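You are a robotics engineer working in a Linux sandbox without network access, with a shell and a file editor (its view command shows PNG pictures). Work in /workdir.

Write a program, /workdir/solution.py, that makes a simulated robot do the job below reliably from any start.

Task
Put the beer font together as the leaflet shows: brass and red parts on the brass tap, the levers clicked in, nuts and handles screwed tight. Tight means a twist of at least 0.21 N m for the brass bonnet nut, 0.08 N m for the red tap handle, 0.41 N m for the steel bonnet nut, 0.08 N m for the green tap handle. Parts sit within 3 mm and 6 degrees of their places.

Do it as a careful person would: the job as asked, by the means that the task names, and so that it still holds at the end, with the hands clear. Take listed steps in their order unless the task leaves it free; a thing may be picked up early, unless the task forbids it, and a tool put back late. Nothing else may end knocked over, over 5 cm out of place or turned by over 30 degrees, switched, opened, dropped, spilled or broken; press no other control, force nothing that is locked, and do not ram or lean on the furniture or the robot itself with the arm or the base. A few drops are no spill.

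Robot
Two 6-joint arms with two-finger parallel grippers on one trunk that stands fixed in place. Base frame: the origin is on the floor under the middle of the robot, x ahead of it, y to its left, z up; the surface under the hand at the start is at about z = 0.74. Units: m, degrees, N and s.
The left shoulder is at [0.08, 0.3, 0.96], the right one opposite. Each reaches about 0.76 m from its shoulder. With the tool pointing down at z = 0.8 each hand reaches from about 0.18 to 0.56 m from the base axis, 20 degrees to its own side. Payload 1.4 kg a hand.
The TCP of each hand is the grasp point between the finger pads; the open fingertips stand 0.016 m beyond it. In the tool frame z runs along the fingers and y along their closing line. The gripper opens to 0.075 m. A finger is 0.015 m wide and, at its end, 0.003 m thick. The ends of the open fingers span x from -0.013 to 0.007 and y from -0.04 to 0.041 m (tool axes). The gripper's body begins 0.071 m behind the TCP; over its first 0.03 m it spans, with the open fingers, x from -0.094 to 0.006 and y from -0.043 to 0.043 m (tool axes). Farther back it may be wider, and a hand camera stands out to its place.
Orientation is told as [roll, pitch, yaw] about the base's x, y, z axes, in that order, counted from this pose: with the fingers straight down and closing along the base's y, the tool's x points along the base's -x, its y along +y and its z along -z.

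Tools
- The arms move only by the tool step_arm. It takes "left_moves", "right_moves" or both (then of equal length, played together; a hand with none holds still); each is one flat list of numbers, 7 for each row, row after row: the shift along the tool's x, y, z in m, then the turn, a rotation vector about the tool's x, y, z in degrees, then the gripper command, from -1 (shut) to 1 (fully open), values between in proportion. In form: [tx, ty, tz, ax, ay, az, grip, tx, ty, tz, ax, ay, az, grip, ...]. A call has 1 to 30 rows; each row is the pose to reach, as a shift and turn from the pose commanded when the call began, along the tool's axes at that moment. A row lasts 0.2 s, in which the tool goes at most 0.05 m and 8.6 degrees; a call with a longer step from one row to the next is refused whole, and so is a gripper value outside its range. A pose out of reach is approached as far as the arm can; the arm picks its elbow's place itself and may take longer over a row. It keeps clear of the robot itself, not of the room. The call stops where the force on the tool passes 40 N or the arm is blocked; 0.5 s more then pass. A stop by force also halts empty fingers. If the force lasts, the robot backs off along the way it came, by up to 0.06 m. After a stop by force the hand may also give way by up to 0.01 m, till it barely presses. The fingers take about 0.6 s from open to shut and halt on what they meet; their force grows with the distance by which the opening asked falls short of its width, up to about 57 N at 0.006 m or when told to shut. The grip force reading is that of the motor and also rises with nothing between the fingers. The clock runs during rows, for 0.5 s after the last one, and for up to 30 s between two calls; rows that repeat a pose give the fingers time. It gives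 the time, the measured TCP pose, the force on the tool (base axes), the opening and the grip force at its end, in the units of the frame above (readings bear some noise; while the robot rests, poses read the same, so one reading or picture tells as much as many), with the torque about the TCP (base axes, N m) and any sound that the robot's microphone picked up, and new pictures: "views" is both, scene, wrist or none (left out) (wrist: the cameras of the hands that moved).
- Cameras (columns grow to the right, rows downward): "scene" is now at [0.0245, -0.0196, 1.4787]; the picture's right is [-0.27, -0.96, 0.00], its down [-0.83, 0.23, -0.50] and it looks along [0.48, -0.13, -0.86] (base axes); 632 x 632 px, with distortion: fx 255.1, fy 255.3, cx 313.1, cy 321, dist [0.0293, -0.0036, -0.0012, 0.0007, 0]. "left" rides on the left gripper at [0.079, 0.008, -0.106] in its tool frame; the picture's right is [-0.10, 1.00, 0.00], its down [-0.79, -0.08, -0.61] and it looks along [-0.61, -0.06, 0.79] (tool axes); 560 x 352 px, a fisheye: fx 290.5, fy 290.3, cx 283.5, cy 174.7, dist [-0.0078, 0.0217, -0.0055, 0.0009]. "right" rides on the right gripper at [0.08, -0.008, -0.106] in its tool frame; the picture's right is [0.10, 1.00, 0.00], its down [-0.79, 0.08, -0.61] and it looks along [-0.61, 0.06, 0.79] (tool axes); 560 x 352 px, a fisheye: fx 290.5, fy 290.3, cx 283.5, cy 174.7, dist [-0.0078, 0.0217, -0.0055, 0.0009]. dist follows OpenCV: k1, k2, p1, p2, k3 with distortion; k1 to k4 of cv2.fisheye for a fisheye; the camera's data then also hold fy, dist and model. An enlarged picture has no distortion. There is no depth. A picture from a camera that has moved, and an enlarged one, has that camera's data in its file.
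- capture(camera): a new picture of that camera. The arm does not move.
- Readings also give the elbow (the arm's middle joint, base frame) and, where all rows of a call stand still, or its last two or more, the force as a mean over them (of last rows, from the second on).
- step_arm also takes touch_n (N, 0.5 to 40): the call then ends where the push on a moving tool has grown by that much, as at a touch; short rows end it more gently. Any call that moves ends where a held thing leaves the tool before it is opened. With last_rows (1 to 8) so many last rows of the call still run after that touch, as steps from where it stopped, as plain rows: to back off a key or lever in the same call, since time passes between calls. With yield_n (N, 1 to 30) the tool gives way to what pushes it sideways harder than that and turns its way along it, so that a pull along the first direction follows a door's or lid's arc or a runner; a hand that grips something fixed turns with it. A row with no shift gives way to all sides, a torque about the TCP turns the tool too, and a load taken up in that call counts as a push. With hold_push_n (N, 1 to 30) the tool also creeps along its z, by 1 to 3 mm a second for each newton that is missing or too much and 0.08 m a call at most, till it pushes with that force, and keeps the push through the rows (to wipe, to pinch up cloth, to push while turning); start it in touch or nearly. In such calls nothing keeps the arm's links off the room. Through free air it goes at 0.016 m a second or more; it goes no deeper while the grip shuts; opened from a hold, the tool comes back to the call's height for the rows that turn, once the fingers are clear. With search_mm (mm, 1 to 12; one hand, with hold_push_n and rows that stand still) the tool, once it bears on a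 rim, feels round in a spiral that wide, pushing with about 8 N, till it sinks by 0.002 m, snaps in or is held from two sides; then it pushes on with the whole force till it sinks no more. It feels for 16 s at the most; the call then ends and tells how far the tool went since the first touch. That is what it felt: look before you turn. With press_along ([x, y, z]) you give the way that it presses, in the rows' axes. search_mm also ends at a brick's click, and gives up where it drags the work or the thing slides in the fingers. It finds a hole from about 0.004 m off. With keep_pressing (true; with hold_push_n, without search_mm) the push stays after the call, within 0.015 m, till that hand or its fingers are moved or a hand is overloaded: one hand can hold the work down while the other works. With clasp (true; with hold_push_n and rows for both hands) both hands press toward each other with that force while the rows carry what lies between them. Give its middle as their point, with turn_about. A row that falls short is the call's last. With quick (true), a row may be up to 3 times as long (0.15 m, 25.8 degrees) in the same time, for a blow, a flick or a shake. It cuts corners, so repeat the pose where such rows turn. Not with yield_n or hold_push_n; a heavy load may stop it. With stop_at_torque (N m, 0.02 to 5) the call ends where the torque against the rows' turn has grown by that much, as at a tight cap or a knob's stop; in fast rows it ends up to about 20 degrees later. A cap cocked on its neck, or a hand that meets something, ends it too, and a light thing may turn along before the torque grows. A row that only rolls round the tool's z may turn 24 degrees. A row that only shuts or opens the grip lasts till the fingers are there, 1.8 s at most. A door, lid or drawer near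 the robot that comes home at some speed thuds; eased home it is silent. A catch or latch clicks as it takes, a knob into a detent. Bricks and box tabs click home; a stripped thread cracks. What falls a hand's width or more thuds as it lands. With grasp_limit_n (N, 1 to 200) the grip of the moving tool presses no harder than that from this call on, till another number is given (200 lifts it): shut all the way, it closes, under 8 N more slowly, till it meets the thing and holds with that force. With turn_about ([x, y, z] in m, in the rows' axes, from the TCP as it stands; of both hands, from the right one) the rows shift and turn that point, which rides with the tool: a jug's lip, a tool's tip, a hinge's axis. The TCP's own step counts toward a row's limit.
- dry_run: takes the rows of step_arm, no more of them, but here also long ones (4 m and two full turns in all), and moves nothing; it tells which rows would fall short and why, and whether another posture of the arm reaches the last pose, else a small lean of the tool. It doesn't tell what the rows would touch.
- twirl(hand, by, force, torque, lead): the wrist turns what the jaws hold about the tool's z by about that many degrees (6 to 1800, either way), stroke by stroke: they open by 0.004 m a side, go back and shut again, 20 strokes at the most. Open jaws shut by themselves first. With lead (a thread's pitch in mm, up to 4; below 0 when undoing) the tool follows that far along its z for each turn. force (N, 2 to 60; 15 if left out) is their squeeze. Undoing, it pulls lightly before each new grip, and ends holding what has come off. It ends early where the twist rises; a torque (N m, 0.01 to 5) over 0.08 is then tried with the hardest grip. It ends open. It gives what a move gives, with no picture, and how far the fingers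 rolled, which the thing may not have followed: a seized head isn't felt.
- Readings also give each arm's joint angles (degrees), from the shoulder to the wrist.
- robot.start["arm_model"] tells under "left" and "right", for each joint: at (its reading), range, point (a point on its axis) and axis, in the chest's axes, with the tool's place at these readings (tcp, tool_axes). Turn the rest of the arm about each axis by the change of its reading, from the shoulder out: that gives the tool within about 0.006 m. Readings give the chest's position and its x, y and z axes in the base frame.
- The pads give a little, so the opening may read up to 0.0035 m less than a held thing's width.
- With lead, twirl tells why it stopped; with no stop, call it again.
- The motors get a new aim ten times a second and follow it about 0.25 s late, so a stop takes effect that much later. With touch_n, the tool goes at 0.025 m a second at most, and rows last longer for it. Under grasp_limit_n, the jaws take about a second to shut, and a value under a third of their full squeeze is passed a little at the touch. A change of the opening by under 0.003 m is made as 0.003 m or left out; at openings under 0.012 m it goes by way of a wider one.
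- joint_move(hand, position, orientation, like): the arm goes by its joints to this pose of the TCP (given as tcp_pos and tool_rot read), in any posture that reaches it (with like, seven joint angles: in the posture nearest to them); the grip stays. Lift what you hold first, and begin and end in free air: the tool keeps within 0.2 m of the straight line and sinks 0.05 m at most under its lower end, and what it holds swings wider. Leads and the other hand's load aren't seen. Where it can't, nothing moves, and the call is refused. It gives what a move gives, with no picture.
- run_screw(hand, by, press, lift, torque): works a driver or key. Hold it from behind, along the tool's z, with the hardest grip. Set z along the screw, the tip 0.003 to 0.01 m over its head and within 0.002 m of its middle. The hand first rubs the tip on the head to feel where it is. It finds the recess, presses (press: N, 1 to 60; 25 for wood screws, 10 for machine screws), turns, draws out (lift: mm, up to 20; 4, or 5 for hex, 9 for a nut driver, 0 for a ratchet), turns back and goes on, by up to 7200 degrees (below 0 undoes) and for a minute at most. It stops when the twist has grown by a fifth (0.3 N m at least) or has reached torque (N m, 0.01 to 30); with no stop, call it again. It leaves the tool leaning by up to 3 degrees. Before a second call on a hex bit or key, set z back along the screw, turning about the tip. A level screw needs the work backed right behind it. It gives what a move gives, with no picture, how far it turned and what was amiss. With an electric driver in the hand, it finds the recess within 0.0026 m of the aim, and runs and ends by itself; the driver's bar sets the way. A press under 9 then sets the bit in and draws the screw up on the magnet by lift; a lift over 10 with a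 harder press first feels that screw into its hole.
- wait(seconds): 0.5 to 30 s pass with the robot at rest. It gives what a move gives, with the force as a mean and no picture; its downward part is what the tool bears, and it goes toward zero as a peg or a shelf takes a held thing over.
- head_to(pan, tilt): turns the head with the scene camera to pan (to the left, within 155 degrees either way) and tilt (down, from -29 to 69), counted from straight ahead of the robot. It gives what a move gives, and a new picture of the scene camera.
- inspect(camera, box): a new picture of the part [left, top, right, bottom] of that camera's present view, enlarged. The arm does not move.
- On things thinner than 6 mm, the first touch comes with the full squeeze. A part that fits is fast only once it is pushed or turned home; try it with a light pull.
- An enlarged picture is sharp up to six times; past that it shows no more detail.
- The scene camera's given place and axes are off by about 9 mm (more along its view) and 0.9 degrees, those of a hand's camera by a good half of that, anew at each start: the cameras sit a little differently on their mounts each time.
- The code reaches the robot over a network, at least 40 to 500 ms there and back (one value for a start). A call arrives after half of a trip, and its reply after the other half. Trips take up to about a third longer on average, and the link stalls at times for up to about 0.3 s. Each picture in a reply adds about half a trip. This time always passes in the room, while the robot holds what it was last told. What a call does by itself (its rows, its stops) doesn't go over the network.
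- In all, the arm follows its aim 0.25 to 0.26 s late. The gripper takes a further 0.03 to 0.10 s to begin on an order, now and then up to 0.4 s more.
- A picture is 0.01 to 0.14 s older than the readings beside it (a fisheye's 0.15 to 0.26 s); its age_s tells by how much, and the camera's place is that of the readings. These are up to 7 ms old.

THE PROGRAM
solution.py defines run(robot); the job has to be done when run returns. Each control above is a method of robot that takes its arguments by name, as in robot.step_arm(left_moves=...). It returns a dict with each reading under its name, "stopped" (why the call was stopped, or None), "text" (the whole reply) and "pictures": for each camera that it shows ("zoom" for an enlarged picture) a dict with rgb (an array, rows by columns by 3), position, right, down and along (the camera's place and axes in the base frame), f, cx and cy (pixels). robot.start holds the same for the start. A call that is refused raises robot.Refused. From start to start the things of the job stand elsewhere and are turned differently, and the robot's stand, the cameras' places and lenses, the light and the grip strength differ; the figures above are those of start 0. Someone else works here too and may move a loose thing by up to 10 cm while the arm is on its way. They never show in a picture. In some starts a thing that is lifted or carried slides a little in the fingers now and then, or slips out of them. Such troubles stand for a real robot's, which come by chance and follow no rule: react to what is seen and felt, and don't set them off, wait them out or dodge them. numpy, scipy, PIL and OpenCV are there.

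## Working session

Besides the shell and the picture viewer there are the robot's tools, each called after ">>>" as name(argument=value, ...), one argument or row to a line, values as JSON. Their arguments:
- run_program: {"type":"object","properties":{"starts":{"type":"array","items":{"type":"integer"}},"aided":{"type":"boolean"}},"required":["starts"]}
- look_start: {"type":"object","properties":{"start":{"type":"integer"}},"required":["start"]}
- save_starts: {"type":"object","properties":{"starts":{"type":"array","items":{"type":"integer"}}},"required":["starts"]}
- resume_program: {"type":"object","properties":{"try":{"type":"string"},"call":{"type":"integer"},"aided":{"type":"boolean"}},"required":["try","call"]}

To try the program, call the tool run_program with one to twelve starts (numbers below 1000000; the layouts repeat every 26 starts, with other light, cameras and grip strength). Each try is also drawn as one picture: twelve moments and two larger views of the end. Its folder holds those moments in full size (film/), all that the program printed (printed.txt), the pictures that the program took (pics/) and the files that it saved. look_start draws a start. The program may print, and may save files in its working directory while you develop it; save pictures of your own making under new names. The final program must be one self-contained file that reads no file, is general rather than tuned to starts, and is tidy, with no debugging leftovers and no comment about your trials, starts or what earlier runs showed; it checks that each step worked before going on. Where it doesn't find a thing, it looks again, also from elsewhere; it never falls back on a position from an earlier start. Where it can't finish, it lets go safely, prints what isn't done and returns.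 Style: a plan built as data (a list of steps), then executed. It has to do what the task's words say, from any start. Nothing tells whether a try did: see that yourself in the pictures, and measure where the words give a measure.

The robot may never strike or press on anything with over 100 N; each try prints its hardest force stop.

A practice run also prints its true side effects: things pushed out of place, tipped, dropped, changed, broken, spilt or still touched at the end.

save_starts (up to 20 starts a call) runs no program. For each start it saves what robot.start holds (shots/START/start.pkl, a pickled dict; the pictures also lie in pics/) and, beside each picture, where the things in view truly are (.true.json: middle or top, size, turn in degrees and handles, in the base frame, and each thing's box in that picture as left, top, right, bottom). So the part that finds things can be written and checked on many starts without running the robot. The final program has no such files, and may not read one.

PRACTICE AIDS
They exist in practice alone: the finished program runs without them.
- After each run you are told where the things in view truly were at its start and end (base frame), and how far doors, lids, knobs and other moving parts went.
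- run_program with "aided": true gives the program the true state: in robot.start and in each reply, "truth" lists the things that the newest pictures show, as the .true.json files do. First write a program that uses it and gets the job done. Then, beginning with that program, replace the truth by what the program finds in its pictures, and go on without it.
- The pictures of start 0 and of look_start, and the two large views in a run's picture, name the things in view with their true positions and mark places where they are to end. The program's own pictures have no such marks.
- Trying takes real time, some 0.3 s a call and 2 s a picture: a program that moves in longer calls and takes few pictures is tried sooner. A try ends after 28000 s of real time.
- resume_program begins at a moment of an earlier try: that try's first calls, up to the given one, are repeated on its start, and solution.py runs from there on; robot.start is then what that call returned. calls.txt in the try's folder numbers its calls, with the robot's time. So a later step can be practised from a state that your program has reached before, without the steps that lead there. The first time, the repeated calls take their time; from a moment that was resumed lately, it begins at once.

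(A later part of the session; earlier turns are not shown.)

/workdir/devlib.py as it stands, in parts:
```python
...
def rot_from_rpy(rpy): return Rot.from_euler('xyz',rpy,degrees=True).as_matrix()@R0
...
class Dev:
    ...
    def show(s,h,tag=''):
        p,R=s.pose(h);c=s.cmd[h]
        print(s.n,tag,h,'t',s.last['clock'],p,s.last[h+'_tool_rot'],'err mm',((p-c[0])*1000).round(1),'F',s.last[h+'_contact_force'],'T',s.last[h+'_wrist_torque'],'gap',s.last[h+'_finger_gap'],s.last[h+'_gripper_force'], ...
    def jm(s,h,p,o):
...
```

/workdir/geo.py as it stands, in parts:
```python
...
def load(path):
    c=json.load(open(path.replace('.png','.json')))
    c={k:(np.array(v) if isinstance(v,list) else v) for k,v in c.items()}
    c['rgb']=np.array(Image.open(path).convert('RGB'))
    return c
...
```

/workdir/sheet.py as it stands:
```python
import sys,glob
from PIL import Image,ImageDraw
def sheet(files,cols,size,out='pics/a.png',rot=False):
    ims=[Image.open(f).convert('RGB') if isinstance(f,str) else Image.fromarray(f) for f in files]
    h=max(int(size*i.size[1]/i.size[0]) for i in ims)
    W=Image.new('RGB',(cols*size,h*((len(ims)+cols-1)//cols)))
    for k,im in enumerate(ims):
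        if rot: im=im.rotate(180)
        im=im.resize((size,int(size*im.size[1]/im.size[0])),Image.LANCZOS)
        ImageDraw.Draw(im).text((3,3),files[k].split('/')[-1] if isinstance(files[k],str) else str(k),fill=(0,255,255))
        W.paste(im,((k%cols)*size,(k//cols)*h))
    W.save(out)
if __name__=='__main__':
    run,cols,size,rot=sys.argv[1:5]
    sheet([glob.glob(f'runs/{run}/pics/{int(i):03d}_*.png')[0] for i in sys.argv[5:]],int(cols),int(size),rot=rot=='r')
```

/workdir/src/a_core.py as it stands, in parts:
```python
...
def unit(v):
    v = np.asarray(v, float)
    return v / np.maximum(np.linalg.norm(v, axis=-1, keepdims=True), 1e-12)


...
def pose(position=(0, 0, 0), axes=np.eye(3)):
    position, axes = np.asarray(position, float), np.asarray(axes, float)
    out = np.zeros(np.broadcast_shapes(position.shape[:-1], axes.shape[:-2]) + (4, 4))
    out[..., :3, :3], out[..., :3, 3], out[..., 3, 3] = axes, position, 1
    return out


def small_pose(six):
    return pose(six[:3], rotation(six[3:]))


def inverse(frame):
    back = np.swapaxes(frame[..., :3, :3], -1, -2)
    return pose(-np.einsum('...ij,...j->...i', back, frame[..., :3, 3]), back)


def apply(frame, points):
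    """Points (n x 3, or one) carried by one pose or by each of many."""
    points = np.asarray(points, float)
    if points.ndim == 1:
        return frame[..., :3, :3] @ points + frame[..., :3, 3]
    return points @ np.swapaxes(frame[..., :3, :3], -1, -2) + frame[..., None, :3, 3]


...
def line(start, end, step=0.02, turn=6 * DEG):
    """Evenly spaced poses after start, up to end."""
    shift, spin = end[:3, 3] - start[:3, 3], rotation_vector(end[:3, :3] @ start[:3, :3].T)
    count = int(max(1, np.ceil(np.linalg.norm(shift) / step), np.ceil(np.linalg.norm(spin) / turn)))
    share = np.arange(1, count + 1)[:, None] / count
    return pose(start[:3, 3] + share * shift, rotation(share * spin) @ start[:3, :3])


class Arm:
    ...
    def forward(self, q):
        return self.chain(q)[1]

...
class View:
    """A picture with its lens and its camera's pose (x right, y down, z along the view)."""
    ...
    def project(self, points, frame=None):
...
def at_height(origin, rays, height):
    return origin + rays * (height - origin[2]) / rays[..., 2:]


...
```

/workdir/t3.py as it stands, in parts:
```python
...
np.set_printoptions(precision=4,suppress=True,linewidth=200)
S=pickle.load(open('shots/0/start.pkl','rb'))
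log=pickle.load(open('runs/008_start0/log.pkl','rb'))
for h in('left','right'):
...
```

```bash
cd /workdir; cat > src/b_calib.py <<'EOF'


# ---------------------------------------------------------------------------------------------- calibration

CAMERA_SLACK = np.array([2.5 * MM, 2.5 * MM, 5 * MM, 0.35 * DEG, 0.35 * DEG, 0.35 * DEG])
HEAD_SLACK = 1.8 * CAMERA_SLACK
JOINT_SLACK = 3 * DEG
GEAR_PLAY = np.radians([0.15, 0.08, 0.08, 0.12, 0.15, 0.2])
FINGERTIP = np.array([6.0, 1.2, 16.0]) * MM


class BenchMap:
    """The head camera's pictures laid flat on a level plane: x grows upward, y to the left."""

    def __init__(self, views, low, high, step, height=TABLE):
        self.views, self.high, self.step, self.height = views, np.asarray(high, float), step, height
        rows, columns = ((self.high - low) / step).astype(int)
        self.points = self.place(np.stack(np.meshgrid(np.arange(columns), np.arange(rows)), -1))
        total, weight = np.zeros((rows, columns, 3), np.float32), np.zeros((rows, columns), np.float32)
        for view in views:
            pixels = view.project(self.points).astype(np.float32)
            share = np.clip(np.minimum(pixels, view.size - 1 - pixels).min(-1), 0, 20).astype(np.float32) * (view.focal[0] / 1000) ** 4
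            total += cv2.remap(cv2.GaussianBlur(view.rgb, (0, 0), max(0.3, 0.6 * step * view.focal[0])), pixels, None, cv2.INTER_LINEAR) * share[..., None]
            weight += share
        self.seen = weight > 0
        self.rgb = (total / np.maximum(weight, 1e-6)[..., None]).astype(np.float32)

    def place(self, pixels):
        flat = self.high - self.step * np.asarray(pixels)[..., ::-1]
        return np.concatenate([flat, np.full_like(flat[..., :1], self.height)], -1)

    def pixel(self, points):
        return ((self.high - np.asarray(points)[..., :2]) / self.step)[..., ::-1]


def grain(rgb):
    grey = np.log(rgb.astype(np.float32).mean(-1) + 10)
    return cv2.GaussianBlur(grey, (0, 0), 1.0) - cv2.GaussianBlur(grey, (0, 0), 6)


def looks_like_wood(rgb):
    red, green, blue = np.moveaxis(rgb.astype(np.float32) + 1, -1, 0)
    return (red > 45) & (red > 1.25 * blue) & (green > 0.45 * red) & (green < red)


def match_grain(bench, view, radius, frame):
    """Pixels of a hand camera's picture and the places on the bench map that show the same wood."""
    offset = bench.points - frame[:3, 3]
    near = (offset @ frame[:3, 2] > 0.03) & (np.linalg.norm(offset, axis=-1) < 0.5)
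    pixels = np.full(near.shape + (2,), -10, np.float32)
    pixels[near] = view.project(bench.points[near], frame)
    flat = cv2.remap(view.rgb, pixels, None, cv2.INTER_LINEAR)
    half, pitch = (24, 16) if radius > 10 else (16, 14)
    clean = cv2.blur(looks_like_wood(flat).astype(np.float32), (2 * half + 9, 2 * half + 9)) > 0.96
    mine, theirs = grain(flat), cv2.copyMakeBorder(grain(bench.rgb), *[radius] * 4, cv2.BORDER_CONSTANT)
    seen, places = [], []
    for row, column in half + pitch * np.argwhere(clean[half:-half:pitch, half:-half:pitch]):
        score = cv2.matchTemplate(theirs[row - half:row + half + 2 * radius + 1, column - half:column + half + 2 * radius + 1],
                                  mine[row - half:row + half + 1, column - half:column + half + 1], cv2.TM_CCOEFF_NORMED)
        _, best, _, (i, j) = cv2.minMaxLoc(score)
        if best > 0.55 and 0 < i < 2 * radius and 0 < j < 2 * radius:
            seen.append(pixels[row, column])
            places.append([column - radius + i + summit(score[j, i - 1:i + 2]), row - radius + j + summit(score[j - 1:j + 2, i])])
    return np.reshape(seen, (-1, 2)), bench.place(np.reshape(places, (-1, 2)))


def summit(three):
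    """Where the parabola through three evenly spaced values peaks, counted from the middle one."""
    before, middle, after = np.moveaxis(three, -1, 0)
    return np.clip(0.5 * (before - after) / np.minimum(before + after - 2 * middle, -1e-9), -0.5, 0.5)


def sight_bench(bench, view):
    """Matches between a hand camera's picture and the bench map that agree on one camera pose, or None."""
    change, slack = np.zeros(6), np.array([0.02] * 3 + [0.08] * 3)
    for radius, scales in ((36, (12, 4)), (9, (1.5,)), (4, (0.7,))):
        seen, places = match_grain(bench, view, radius, view.frame @ small_pose(change))
        if len(seen) < 15:
            return None
        for scale in scales:
            fit = least_squares(lambda x: np.r_[(view.project(places, view.frame @ small_pose(x)) - seen).ravel(), x / slack],
                                change, loss='cauchy', f_scale=scale, x_scale=slack)
            change = fit.x
    good = np.flatnonzero(np.linalg.norm(fit.fun[:-6].reshape(-1, 2), axis=1) < 1.0)
    if len(good) < max(30, 0.5 * len(seen)):
        return None
    good = good[np.linspace(0, len(good) - 1, min(len(good), 70)).astype(int)]
    head = bench.views[0].frame
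    return seen[good], unit(places[good] - head[:3, 3]) @ head[:3, :3]


def fingertips(gap):
    return FINGERTIP * np.array([[1, 1, 1], [1, -1, 1]]) + np.array([[0, gap / 2, 0], [0, -gap / 2, 0]])


def sight_fingertips(views, tool, gap):
    """The pixels of both fingertips, from pictures that differ only in what lies behind them."""
    view = views[-1]
    light = cv2.GaussianBlur(np.max([v.rgb.astype(np.float32).mean(-1) for v in views], 0), (0, 0), 0.8)
    pixels = np.stack(np.meshgrid(*map(np.arange, view.size)), -1)
    found = []
    for tip in fingertips(gap):
        guess, root = view.project(apply(tool, [tip, tip - [0, 0, 0.02]]))
        way, scale = unit(guess - root), view.focal[0] / 0.14
        window = np.linalg.norm(pixels - guess, axis=-1) < 0.016 * scale
        dark, bright = np.percentile(light[window], [4, 60])
        labels, count = ndimage.label(window & (light < (dark + bright) / 2))
        if not count or bright < 1.5 * dark:
            return None
        finger = pixels[labels == 1 + np.argmax(np.bincount(labels.ravel())[1:])]
        length = finger @ way
        end = finger[length > length.max() - 1.0 * MM * scale]
        if np.ptp(end @ [way[1], -way[0]]) > 4 * MM * scale:
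            return None
        found.append(end.mean(0) + way * (length.max() - (end @ way).mean()))
    return np.array(found)


class Calibration:
    """What is wrong in the readings: the joints' zeros and the seats of the three cameras."""

    def __init__(self, arms):
        self.arms = arms
        self.head = np.zeros(6)
        self.zeros = {side: np.zeros(6) for side in arms}
        self.seats = {side: np.zeros(6) for side in arms}
        self.bench_sights, self.finger_sights = [], []

    def correction(self, side, q, extra=0):
        """The pose that takes what rides on the hand from where it is read to where it is."""
        arm = self.arms[side]
        return arm.forward(q + self.zeros[side] + extra) @ inverse(arm.forward(q))

    def fit(self, head_told):
        """Adjust all to the sights so far; returns the root mean square miss in pixels."""
        sides = list(self.arms)
        slack = np.concatenate([HEAD_SLACK] + [np.r_[[JOINT_SLACK] * 6, CAMERA_SLACK]] * 2 + [GEAR_PLAY] * len(self.bench_sights))

        def misses(x):
            self.head, *rest = (x * slack).reshape(-1, 6)
            self.zeros, self.seats = dict(zip(sides, rest[0:4:2])), dict(zip(sides, rest[1:4:2]))
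            head, out = head_told @ small_pose(self.head), []
            for (side, q, view, seen, rays), play in zip(self.bench_sights, rest[4:]):
                frame = self.correction(side, q, play) @ view.told @ small_pose(self.seats[side])
                out.append((view.project(at_height(head[:3, 3], rays @ head[:3, :3].T, TABLE), frame) - seen).ravel() / 0.6)
            for side, view, tips, seen in self.finger_sights:
                out.append((view.project(tips, view.told @ small_pose(self.seats[side])) - seen).ravel() / 1.0)
            return np.concatenate(out + [x])

        start = np.concatenate([self.head] + [np.r_[self.zeros[s], self.seats[s]] for s in sides] + [np.zeros(6 * len(self.bench_sights))])
        left = misses(least_squares(misses, start / slack, loss='soft_l1', f_scale=2, ftol=1e-4).x)
        self.plays = left[-len(slack):][30:].reshape(-1, 6) * GEAR_PLAY
        return 0.6 * np.sqrt(np.mean(left[:-len(slack)] ** 2))
EOF
cat > off.py <<'EOF'
# offline helpers
import pickle,glob,json,time
from PIL import Image
for _f in sorted(glob.glob('/workdir/src/[a-x]_*.py')): exec(compile(open(_f).read(),_f,'exec'))
import geo,kin
from sheet import sheet
np.set_printoptions(precision=2,suppress=True,linewidth=200)
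def pics(run):
    log=[d for d in pickle.load(open(f'runs/{run}/log.pkl','rb')) if d['pictures']]
    fs=[f for f in sorted(glob.glob(f'runs/{run}/pics/*.png'),key=lambda f:int(f.split('/')[-1].split('_')[0])) if not f.split('/')[-1].startswith('000')]
    assert len(fs)==len(log),(len(fs),len(log))
    out=[]
    for d,f in zip(log,fs):
        v=View(geo.load(f));v.cam=d['args'].get('camera','scene');v.d=d;v.file=f;v.idx=int(f.split('/')[-1].split('_')[0]);out.append(v)
    return out
def qof(d,h): return np.radians(d[h+'_joint angles'])[Arm.JOINTS]
def toolof(d,h): return pose(d[h+'_tcp_pos'],kin.rot_from_rpy(d[h+'_tool_rot']))
def seat(cal,v):
    if v.cam=='scene': v.frame=v.told@small_pose(cal.head)
    else: v.frame=cal.correction(v.cam,qof(v.d,v.cam))@v.told@small_pose(cal.seats[v.cam])
EOF
cat > t4.py <<'EOF'
from off import *
V=pics('008_start0');S=pickle.load(open('shots/0/start.pkl','rb'))
cal=Calibration({h:Arm(S,h) for h in('left','right')})
tiles=[v for v in V if 4<=v.idx<=11]
t=time.time();bench=BenchMap(tiles,(0.22,-0.62),(0.72,0.4),0.001);print(time.time()-t)
for v in V:
    if v.model=='fisheye' and v.idx<100:
        s=sight_bench(bench,v);print(v.idx,s and len(s[0]),end='; ')
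        if s: cal.bench_sights.append((v.cam,qof(v.d,v.cam),v,*s))
print(time.time()-t)
def rep():
    print(cal.fit(tiles[0].told),time.time()-t);k=np.r_[[1000]*3,[1/DEG]*3]
    H=tiles[0].told@small_pose(cal.head)
    print('head',cal.head*k,(H[:3,3]-tiles[0].told[:3,3])*1000)
    for h in cal.arms: print(h,cal.zeros[h]/DEG,cal.seats[h]*k)
rep();print(cal.plays/DEG)
for v in V:
    if v.idx in(45,48,87,89):
        h=v.cam;s=sight_fingertips([v],toolof(v.d,h),v.d[h+'_finger_gap']);tips=apply(toolof(v.d,h),fingertips(v.d[h+'_finger_gap']))
        print(v.idx,v.focal,v.d[h+'_finger_gap'],s if s is None else s.ravel(),v.project(tips,v.told@small_pose(cal.seats[h])).ravel())
        if s is not None and v.idx in (45,87): cal.finger_sights.append((h,v,tips,s))
rep()
pickle.dump((cal.head,cal.zeros,cal.seats),open('cal008.pkl','wb'))
EOF
python3 t4.py
```

```text
0.45809078216552734
15 70; 19 70; 22 70; 26 70; 29 70; 33 70; 36 70; 39 70; 43 70; 57 70; 61 70; 64 70; 68 70; 71 70; 74 70; 78 70; 81 70; 85 70; 6.431717872619629
0.2550018083733953 11.194271802902222
head [-4.86 -0.4  -6.8  -0.32 -0.25 -0.71] [-3.04  4.86  6.09]
left [-1.23  0.04  0.15 -0.53 -0.97 -0.34] [ 0.59  2.48 -7.85  0.03 -0.09 -0.09]
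right [ 1.39 -0.38  0.68 -3.44  1.39 -0.35] [ 3.74  0.04 -4.14 -0.42 -0.01 -0.19]
[[ 0.08 -0.07 -0.01  0.05 -0.11 -0.03]
 [-0.01  0.02 -0.01 -0.02 -0.1  -0.01]
 [-0.02 -0.   -0.03 -0.04 -0.07 -0.03]
 [ 0.05  0.01  0.03  0.09 -0.06  0.03]
 [-0.   -0.04 -0.09 -0.16  0.01 -0.01]
 [ 0.02  0.12  0.11  0.08  0.27 -0.02]
 [ 0.06  0.    0.04  0.07  0.1   0.02]
 [-0.1  -0.02  0.03  0.12  0.02  0.02]
 [-0.09  0.   -0.07 -0.28  0.01  0.03]
 [ 0.03 -0.02  0.    0.06 -0.1   0.01]
 [ 0.01  0.02  0.   -0.02 -0.05 -0.04]
 [ 0.03 -0.03 -0.03  0.02 -0.01  0.03]
 [ 0.12 -0.01  0.01  0.06 -0.06  0.07]
 [-0.01 -0.01 -0.03 -0.24  0.02 -0.02]
 [ 0.06  0.13  0.1   0.11  0.32 -0.08]
 [-0.05 -0.02  0.01  0.06  0.07  0.02]
 [-0.12  0.01  0.02  0.06 -0.02 -0.  ]
 [-0.07 -0.02 -0.09 -0.24 -0.08  0.02]]
45 [608.8 608.8] 0.0749 [434.69 119.84 119.17 145.86] [430.89 106.67 116.47 133.17]
48 [608.8 608.8] 0.0379 None [352.33 113.26 189.1  126.95]
87 [608.8 608.8] 0.0749 None [421.82 138.16 101.84 109.81]
89 [608.8 608.8] 0.0379 [347.82 145.04 176.14 130.45] [346.79 134.59 180.16 119.86]
0.25530958970168804 14.074278831481934
head [-5.09 -1.16 -8.14 -0.31 -0.23 -0.66] [-3.05  5.09  7.64]
left [-1.38  0.25 -0.93  0.22 -0.9  -0.59] [ 0.02 -0.29 -6.95  0.16 -0.14 -0.2 ]
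right [ 1.29 -0.32  0.4  -3.25  1.39 -0.39] [ 3.76 -0.27 -4.11 -0.42 -0.01 -0.18]
```

```bash
cd /workdir; cat >> off.py <<'EOF'
def plane_img(v,origin,ex,ey,xr,yr,res,grid=10):
    """warp view to plane; x to right, y up; ranges in mm"""
    xs=np.arange(xr[0],xr[1],res);ys=np.arange(yr[1],yr[0],-res)
    P=np.asarray(origin)+MM*(xs[None,:,None]*np.asarray(ex)+ys[:,None,None]*np.asarray(ey))
    im=cv2.remap(v.rgb,v.project(P).astype(np.float32),None,cv2.INTER_CUBIC)
    im=(255*(im/255.)**0.7).astype(np.uint8);ov=im.copy()
    for x in range(int(np.ceil(xr[0]/grid))*grid,int(xr[1]),grid):
        u=int(round((x-xr[0])/res));cv2.line(ov,(u,0),(u,len(ys)),(0,255,255) if x else (255,0,255),1)
    for y in range(int(np.ceil(yr[0]/grid))*grid,int(yr[1]),grid):
        u=int(round((yr[1]-y)/res));cv2.line(ov,(0,u),(len(xs),u),(0,255,255) if y else (255,0,255),1)
    im=cv2.addWeighted(im,0.7,ov,0.3,0)
    k=max(1,int(np.ceil(28*res/grid)))*grid
    for x in range(int(np.ceil(xr[0]/k))*k,int(xr[1]),k): cv2.putText(im,str(x),(int((x-xr[0])/res)-8,len(ys)-3),0,0.35,(0,0,255),1)
    for y in range(int(np.ceil(yr[0]/k))*k,int(yr[1]),k): cv2.putText(im,str(y),(2,int((yr[1]-y)/res)+3),0,0.35,(0,0,255),1)
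    return im
def save(ims,cols,name='pics/a.png'):
    h=max(i.shape[0] for i in ims);w=max(i.shape[1] for i in ims)
    W=np.zeros((h*(-(-len(ims)//cols)),w*cols,3),np.uint8)
    for k,i in enumerate(ims): W[(k//cols)*h:(k//cols)*h+i.shape[0],(k%cols)*w:(k%cols)*w+i.shape[1]]=i
    Image.fromarray(W).save(name)
def cal008():
    S=pickle.load(open('shots/0/start.pkl','rb'))
    cal=Calibration({h:Arm(S,h) for h in('left','right')});cal.head,cal.zeros,cal.seats=pickle.load(open('cal008.pkl','rb'));return cal
EOF
cat > t5.py <<'EOF'
from off import *
V={v.idx:v for v in pics('008_start0')};cal=cal008()
for v in V.values(): seat(cal,v)
ims=[]
for i,ey,o in ((102,[-1,0,0],[0,0,0]),(106,[0,1,0],[-0.045,0,0])):
    v=V[i];T=cal.correction('left',qof(v.d,'left'))@toolof(v.d,'left');print(apply(inverse(T),v.position))
    ims.append(plane_img(v,apply(T,o),T[:3,2],T[:3,:3]@ey,(-270,40),(-110,110),0.33))
v=V[102];T=cal.correction('left',qof(v.d,'left'))@toolof(v.d,'left');s=np.sign(apply(inverse(T),v.position)[1])
ims.append(plane_img(v,apply(T,[0,s*0.04,0]),T[:3,2],-T[:3,0],(-110,30),(-20,100),0.18))
v=V[106];T=cal.correction('left',qof(v.d,'left'))@toolof(v.d,'left')
ims.append(plane_img(v,apply(T,[-0.01,0,0]),T[:3,2],T[:3,1],(-110,30),(-80,80),0.24))
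save(ims,2)
EOF
python3 t5.py
```

```text
[ 0.02 -0.48 -0.05]
[-0.48 -0.03 -0.05]
```

View /workdir/pics/a.png

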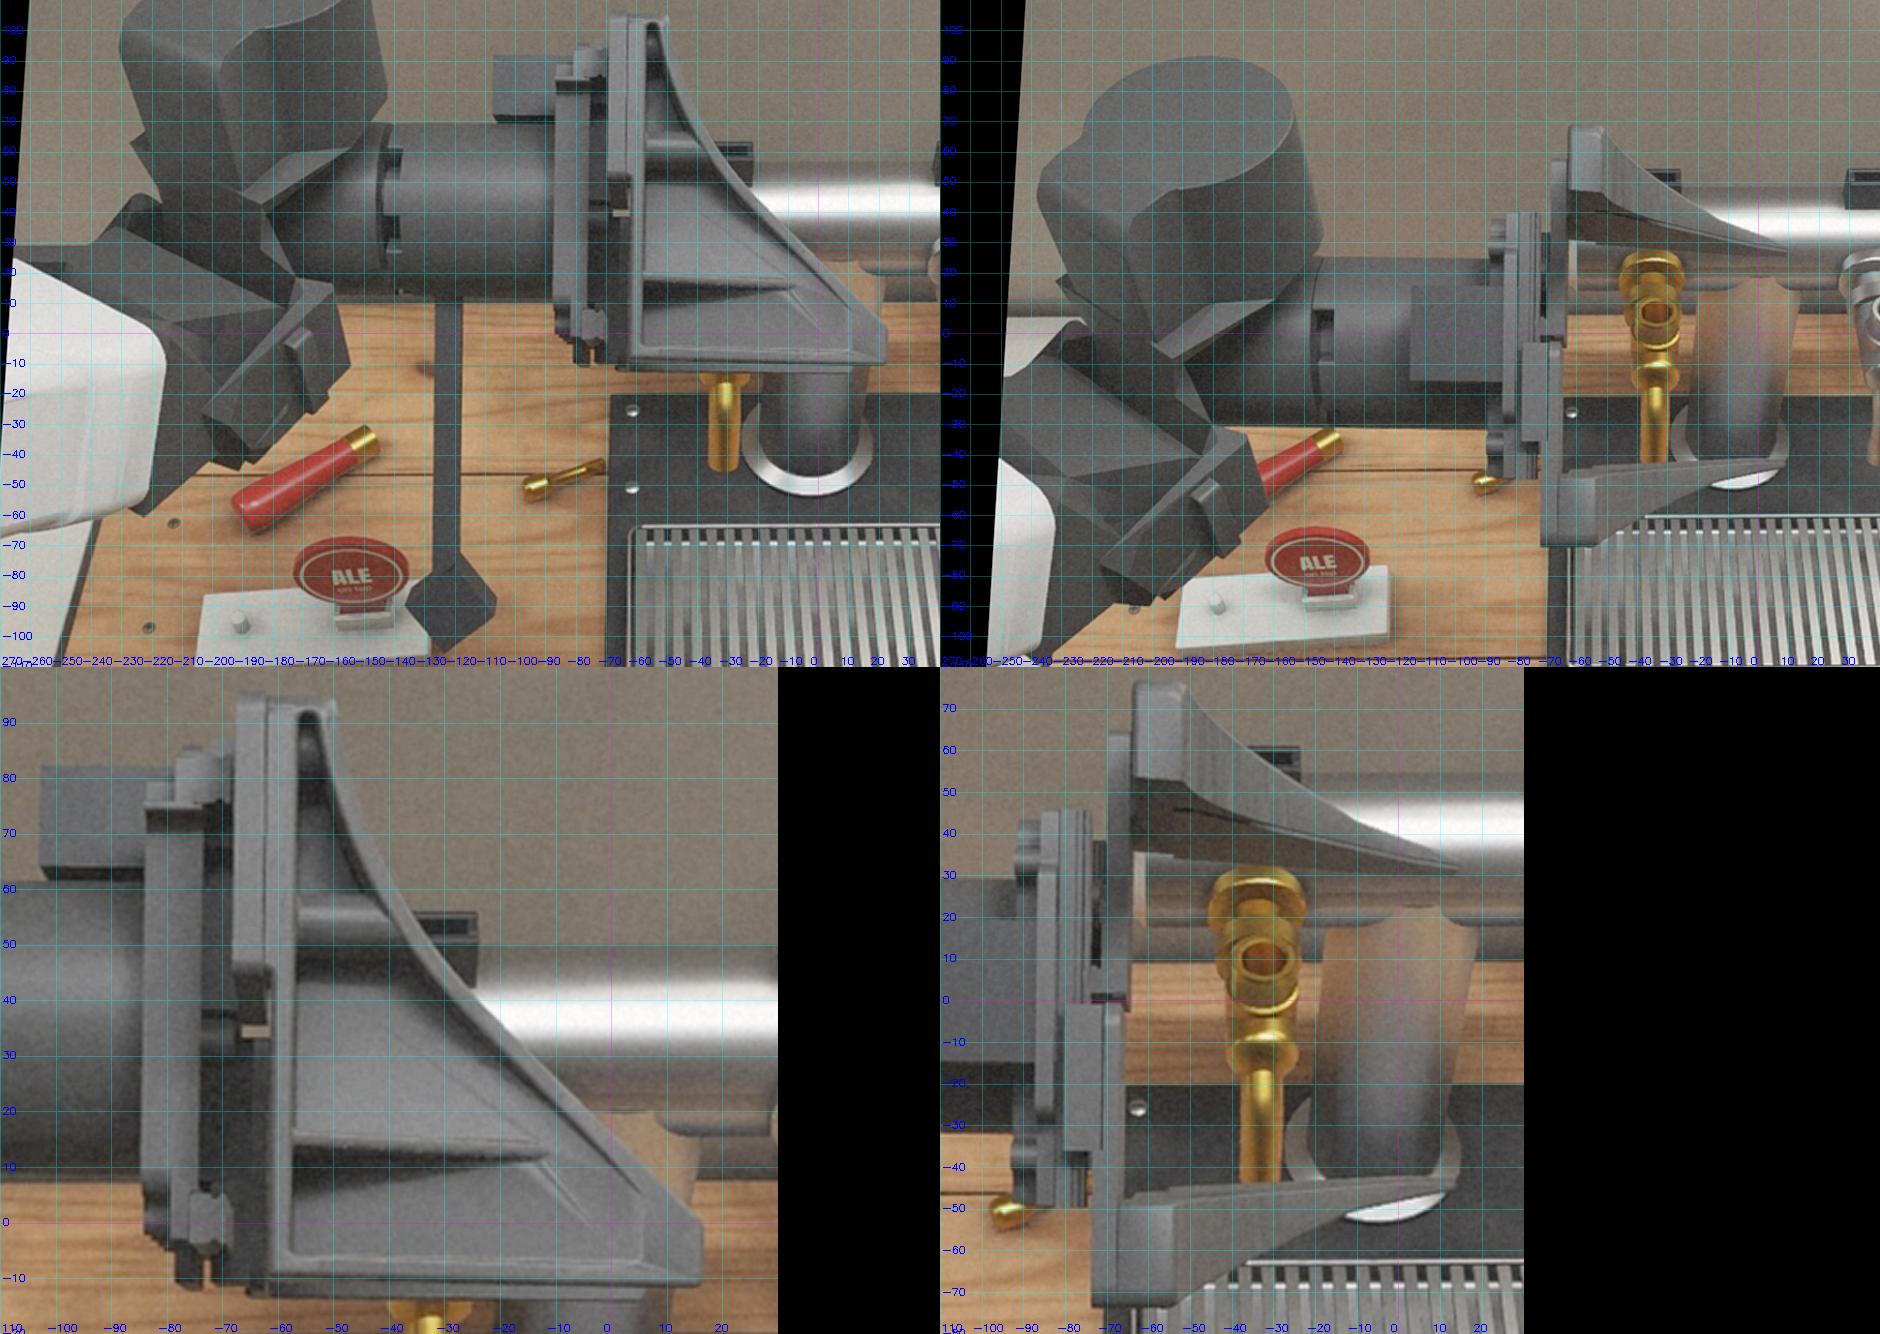

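```bash
cd /workdir; python3 sheet.py 008_start0 4 450 r 116 121 125 130 135 140 144 149
```

```text
(no output)
```

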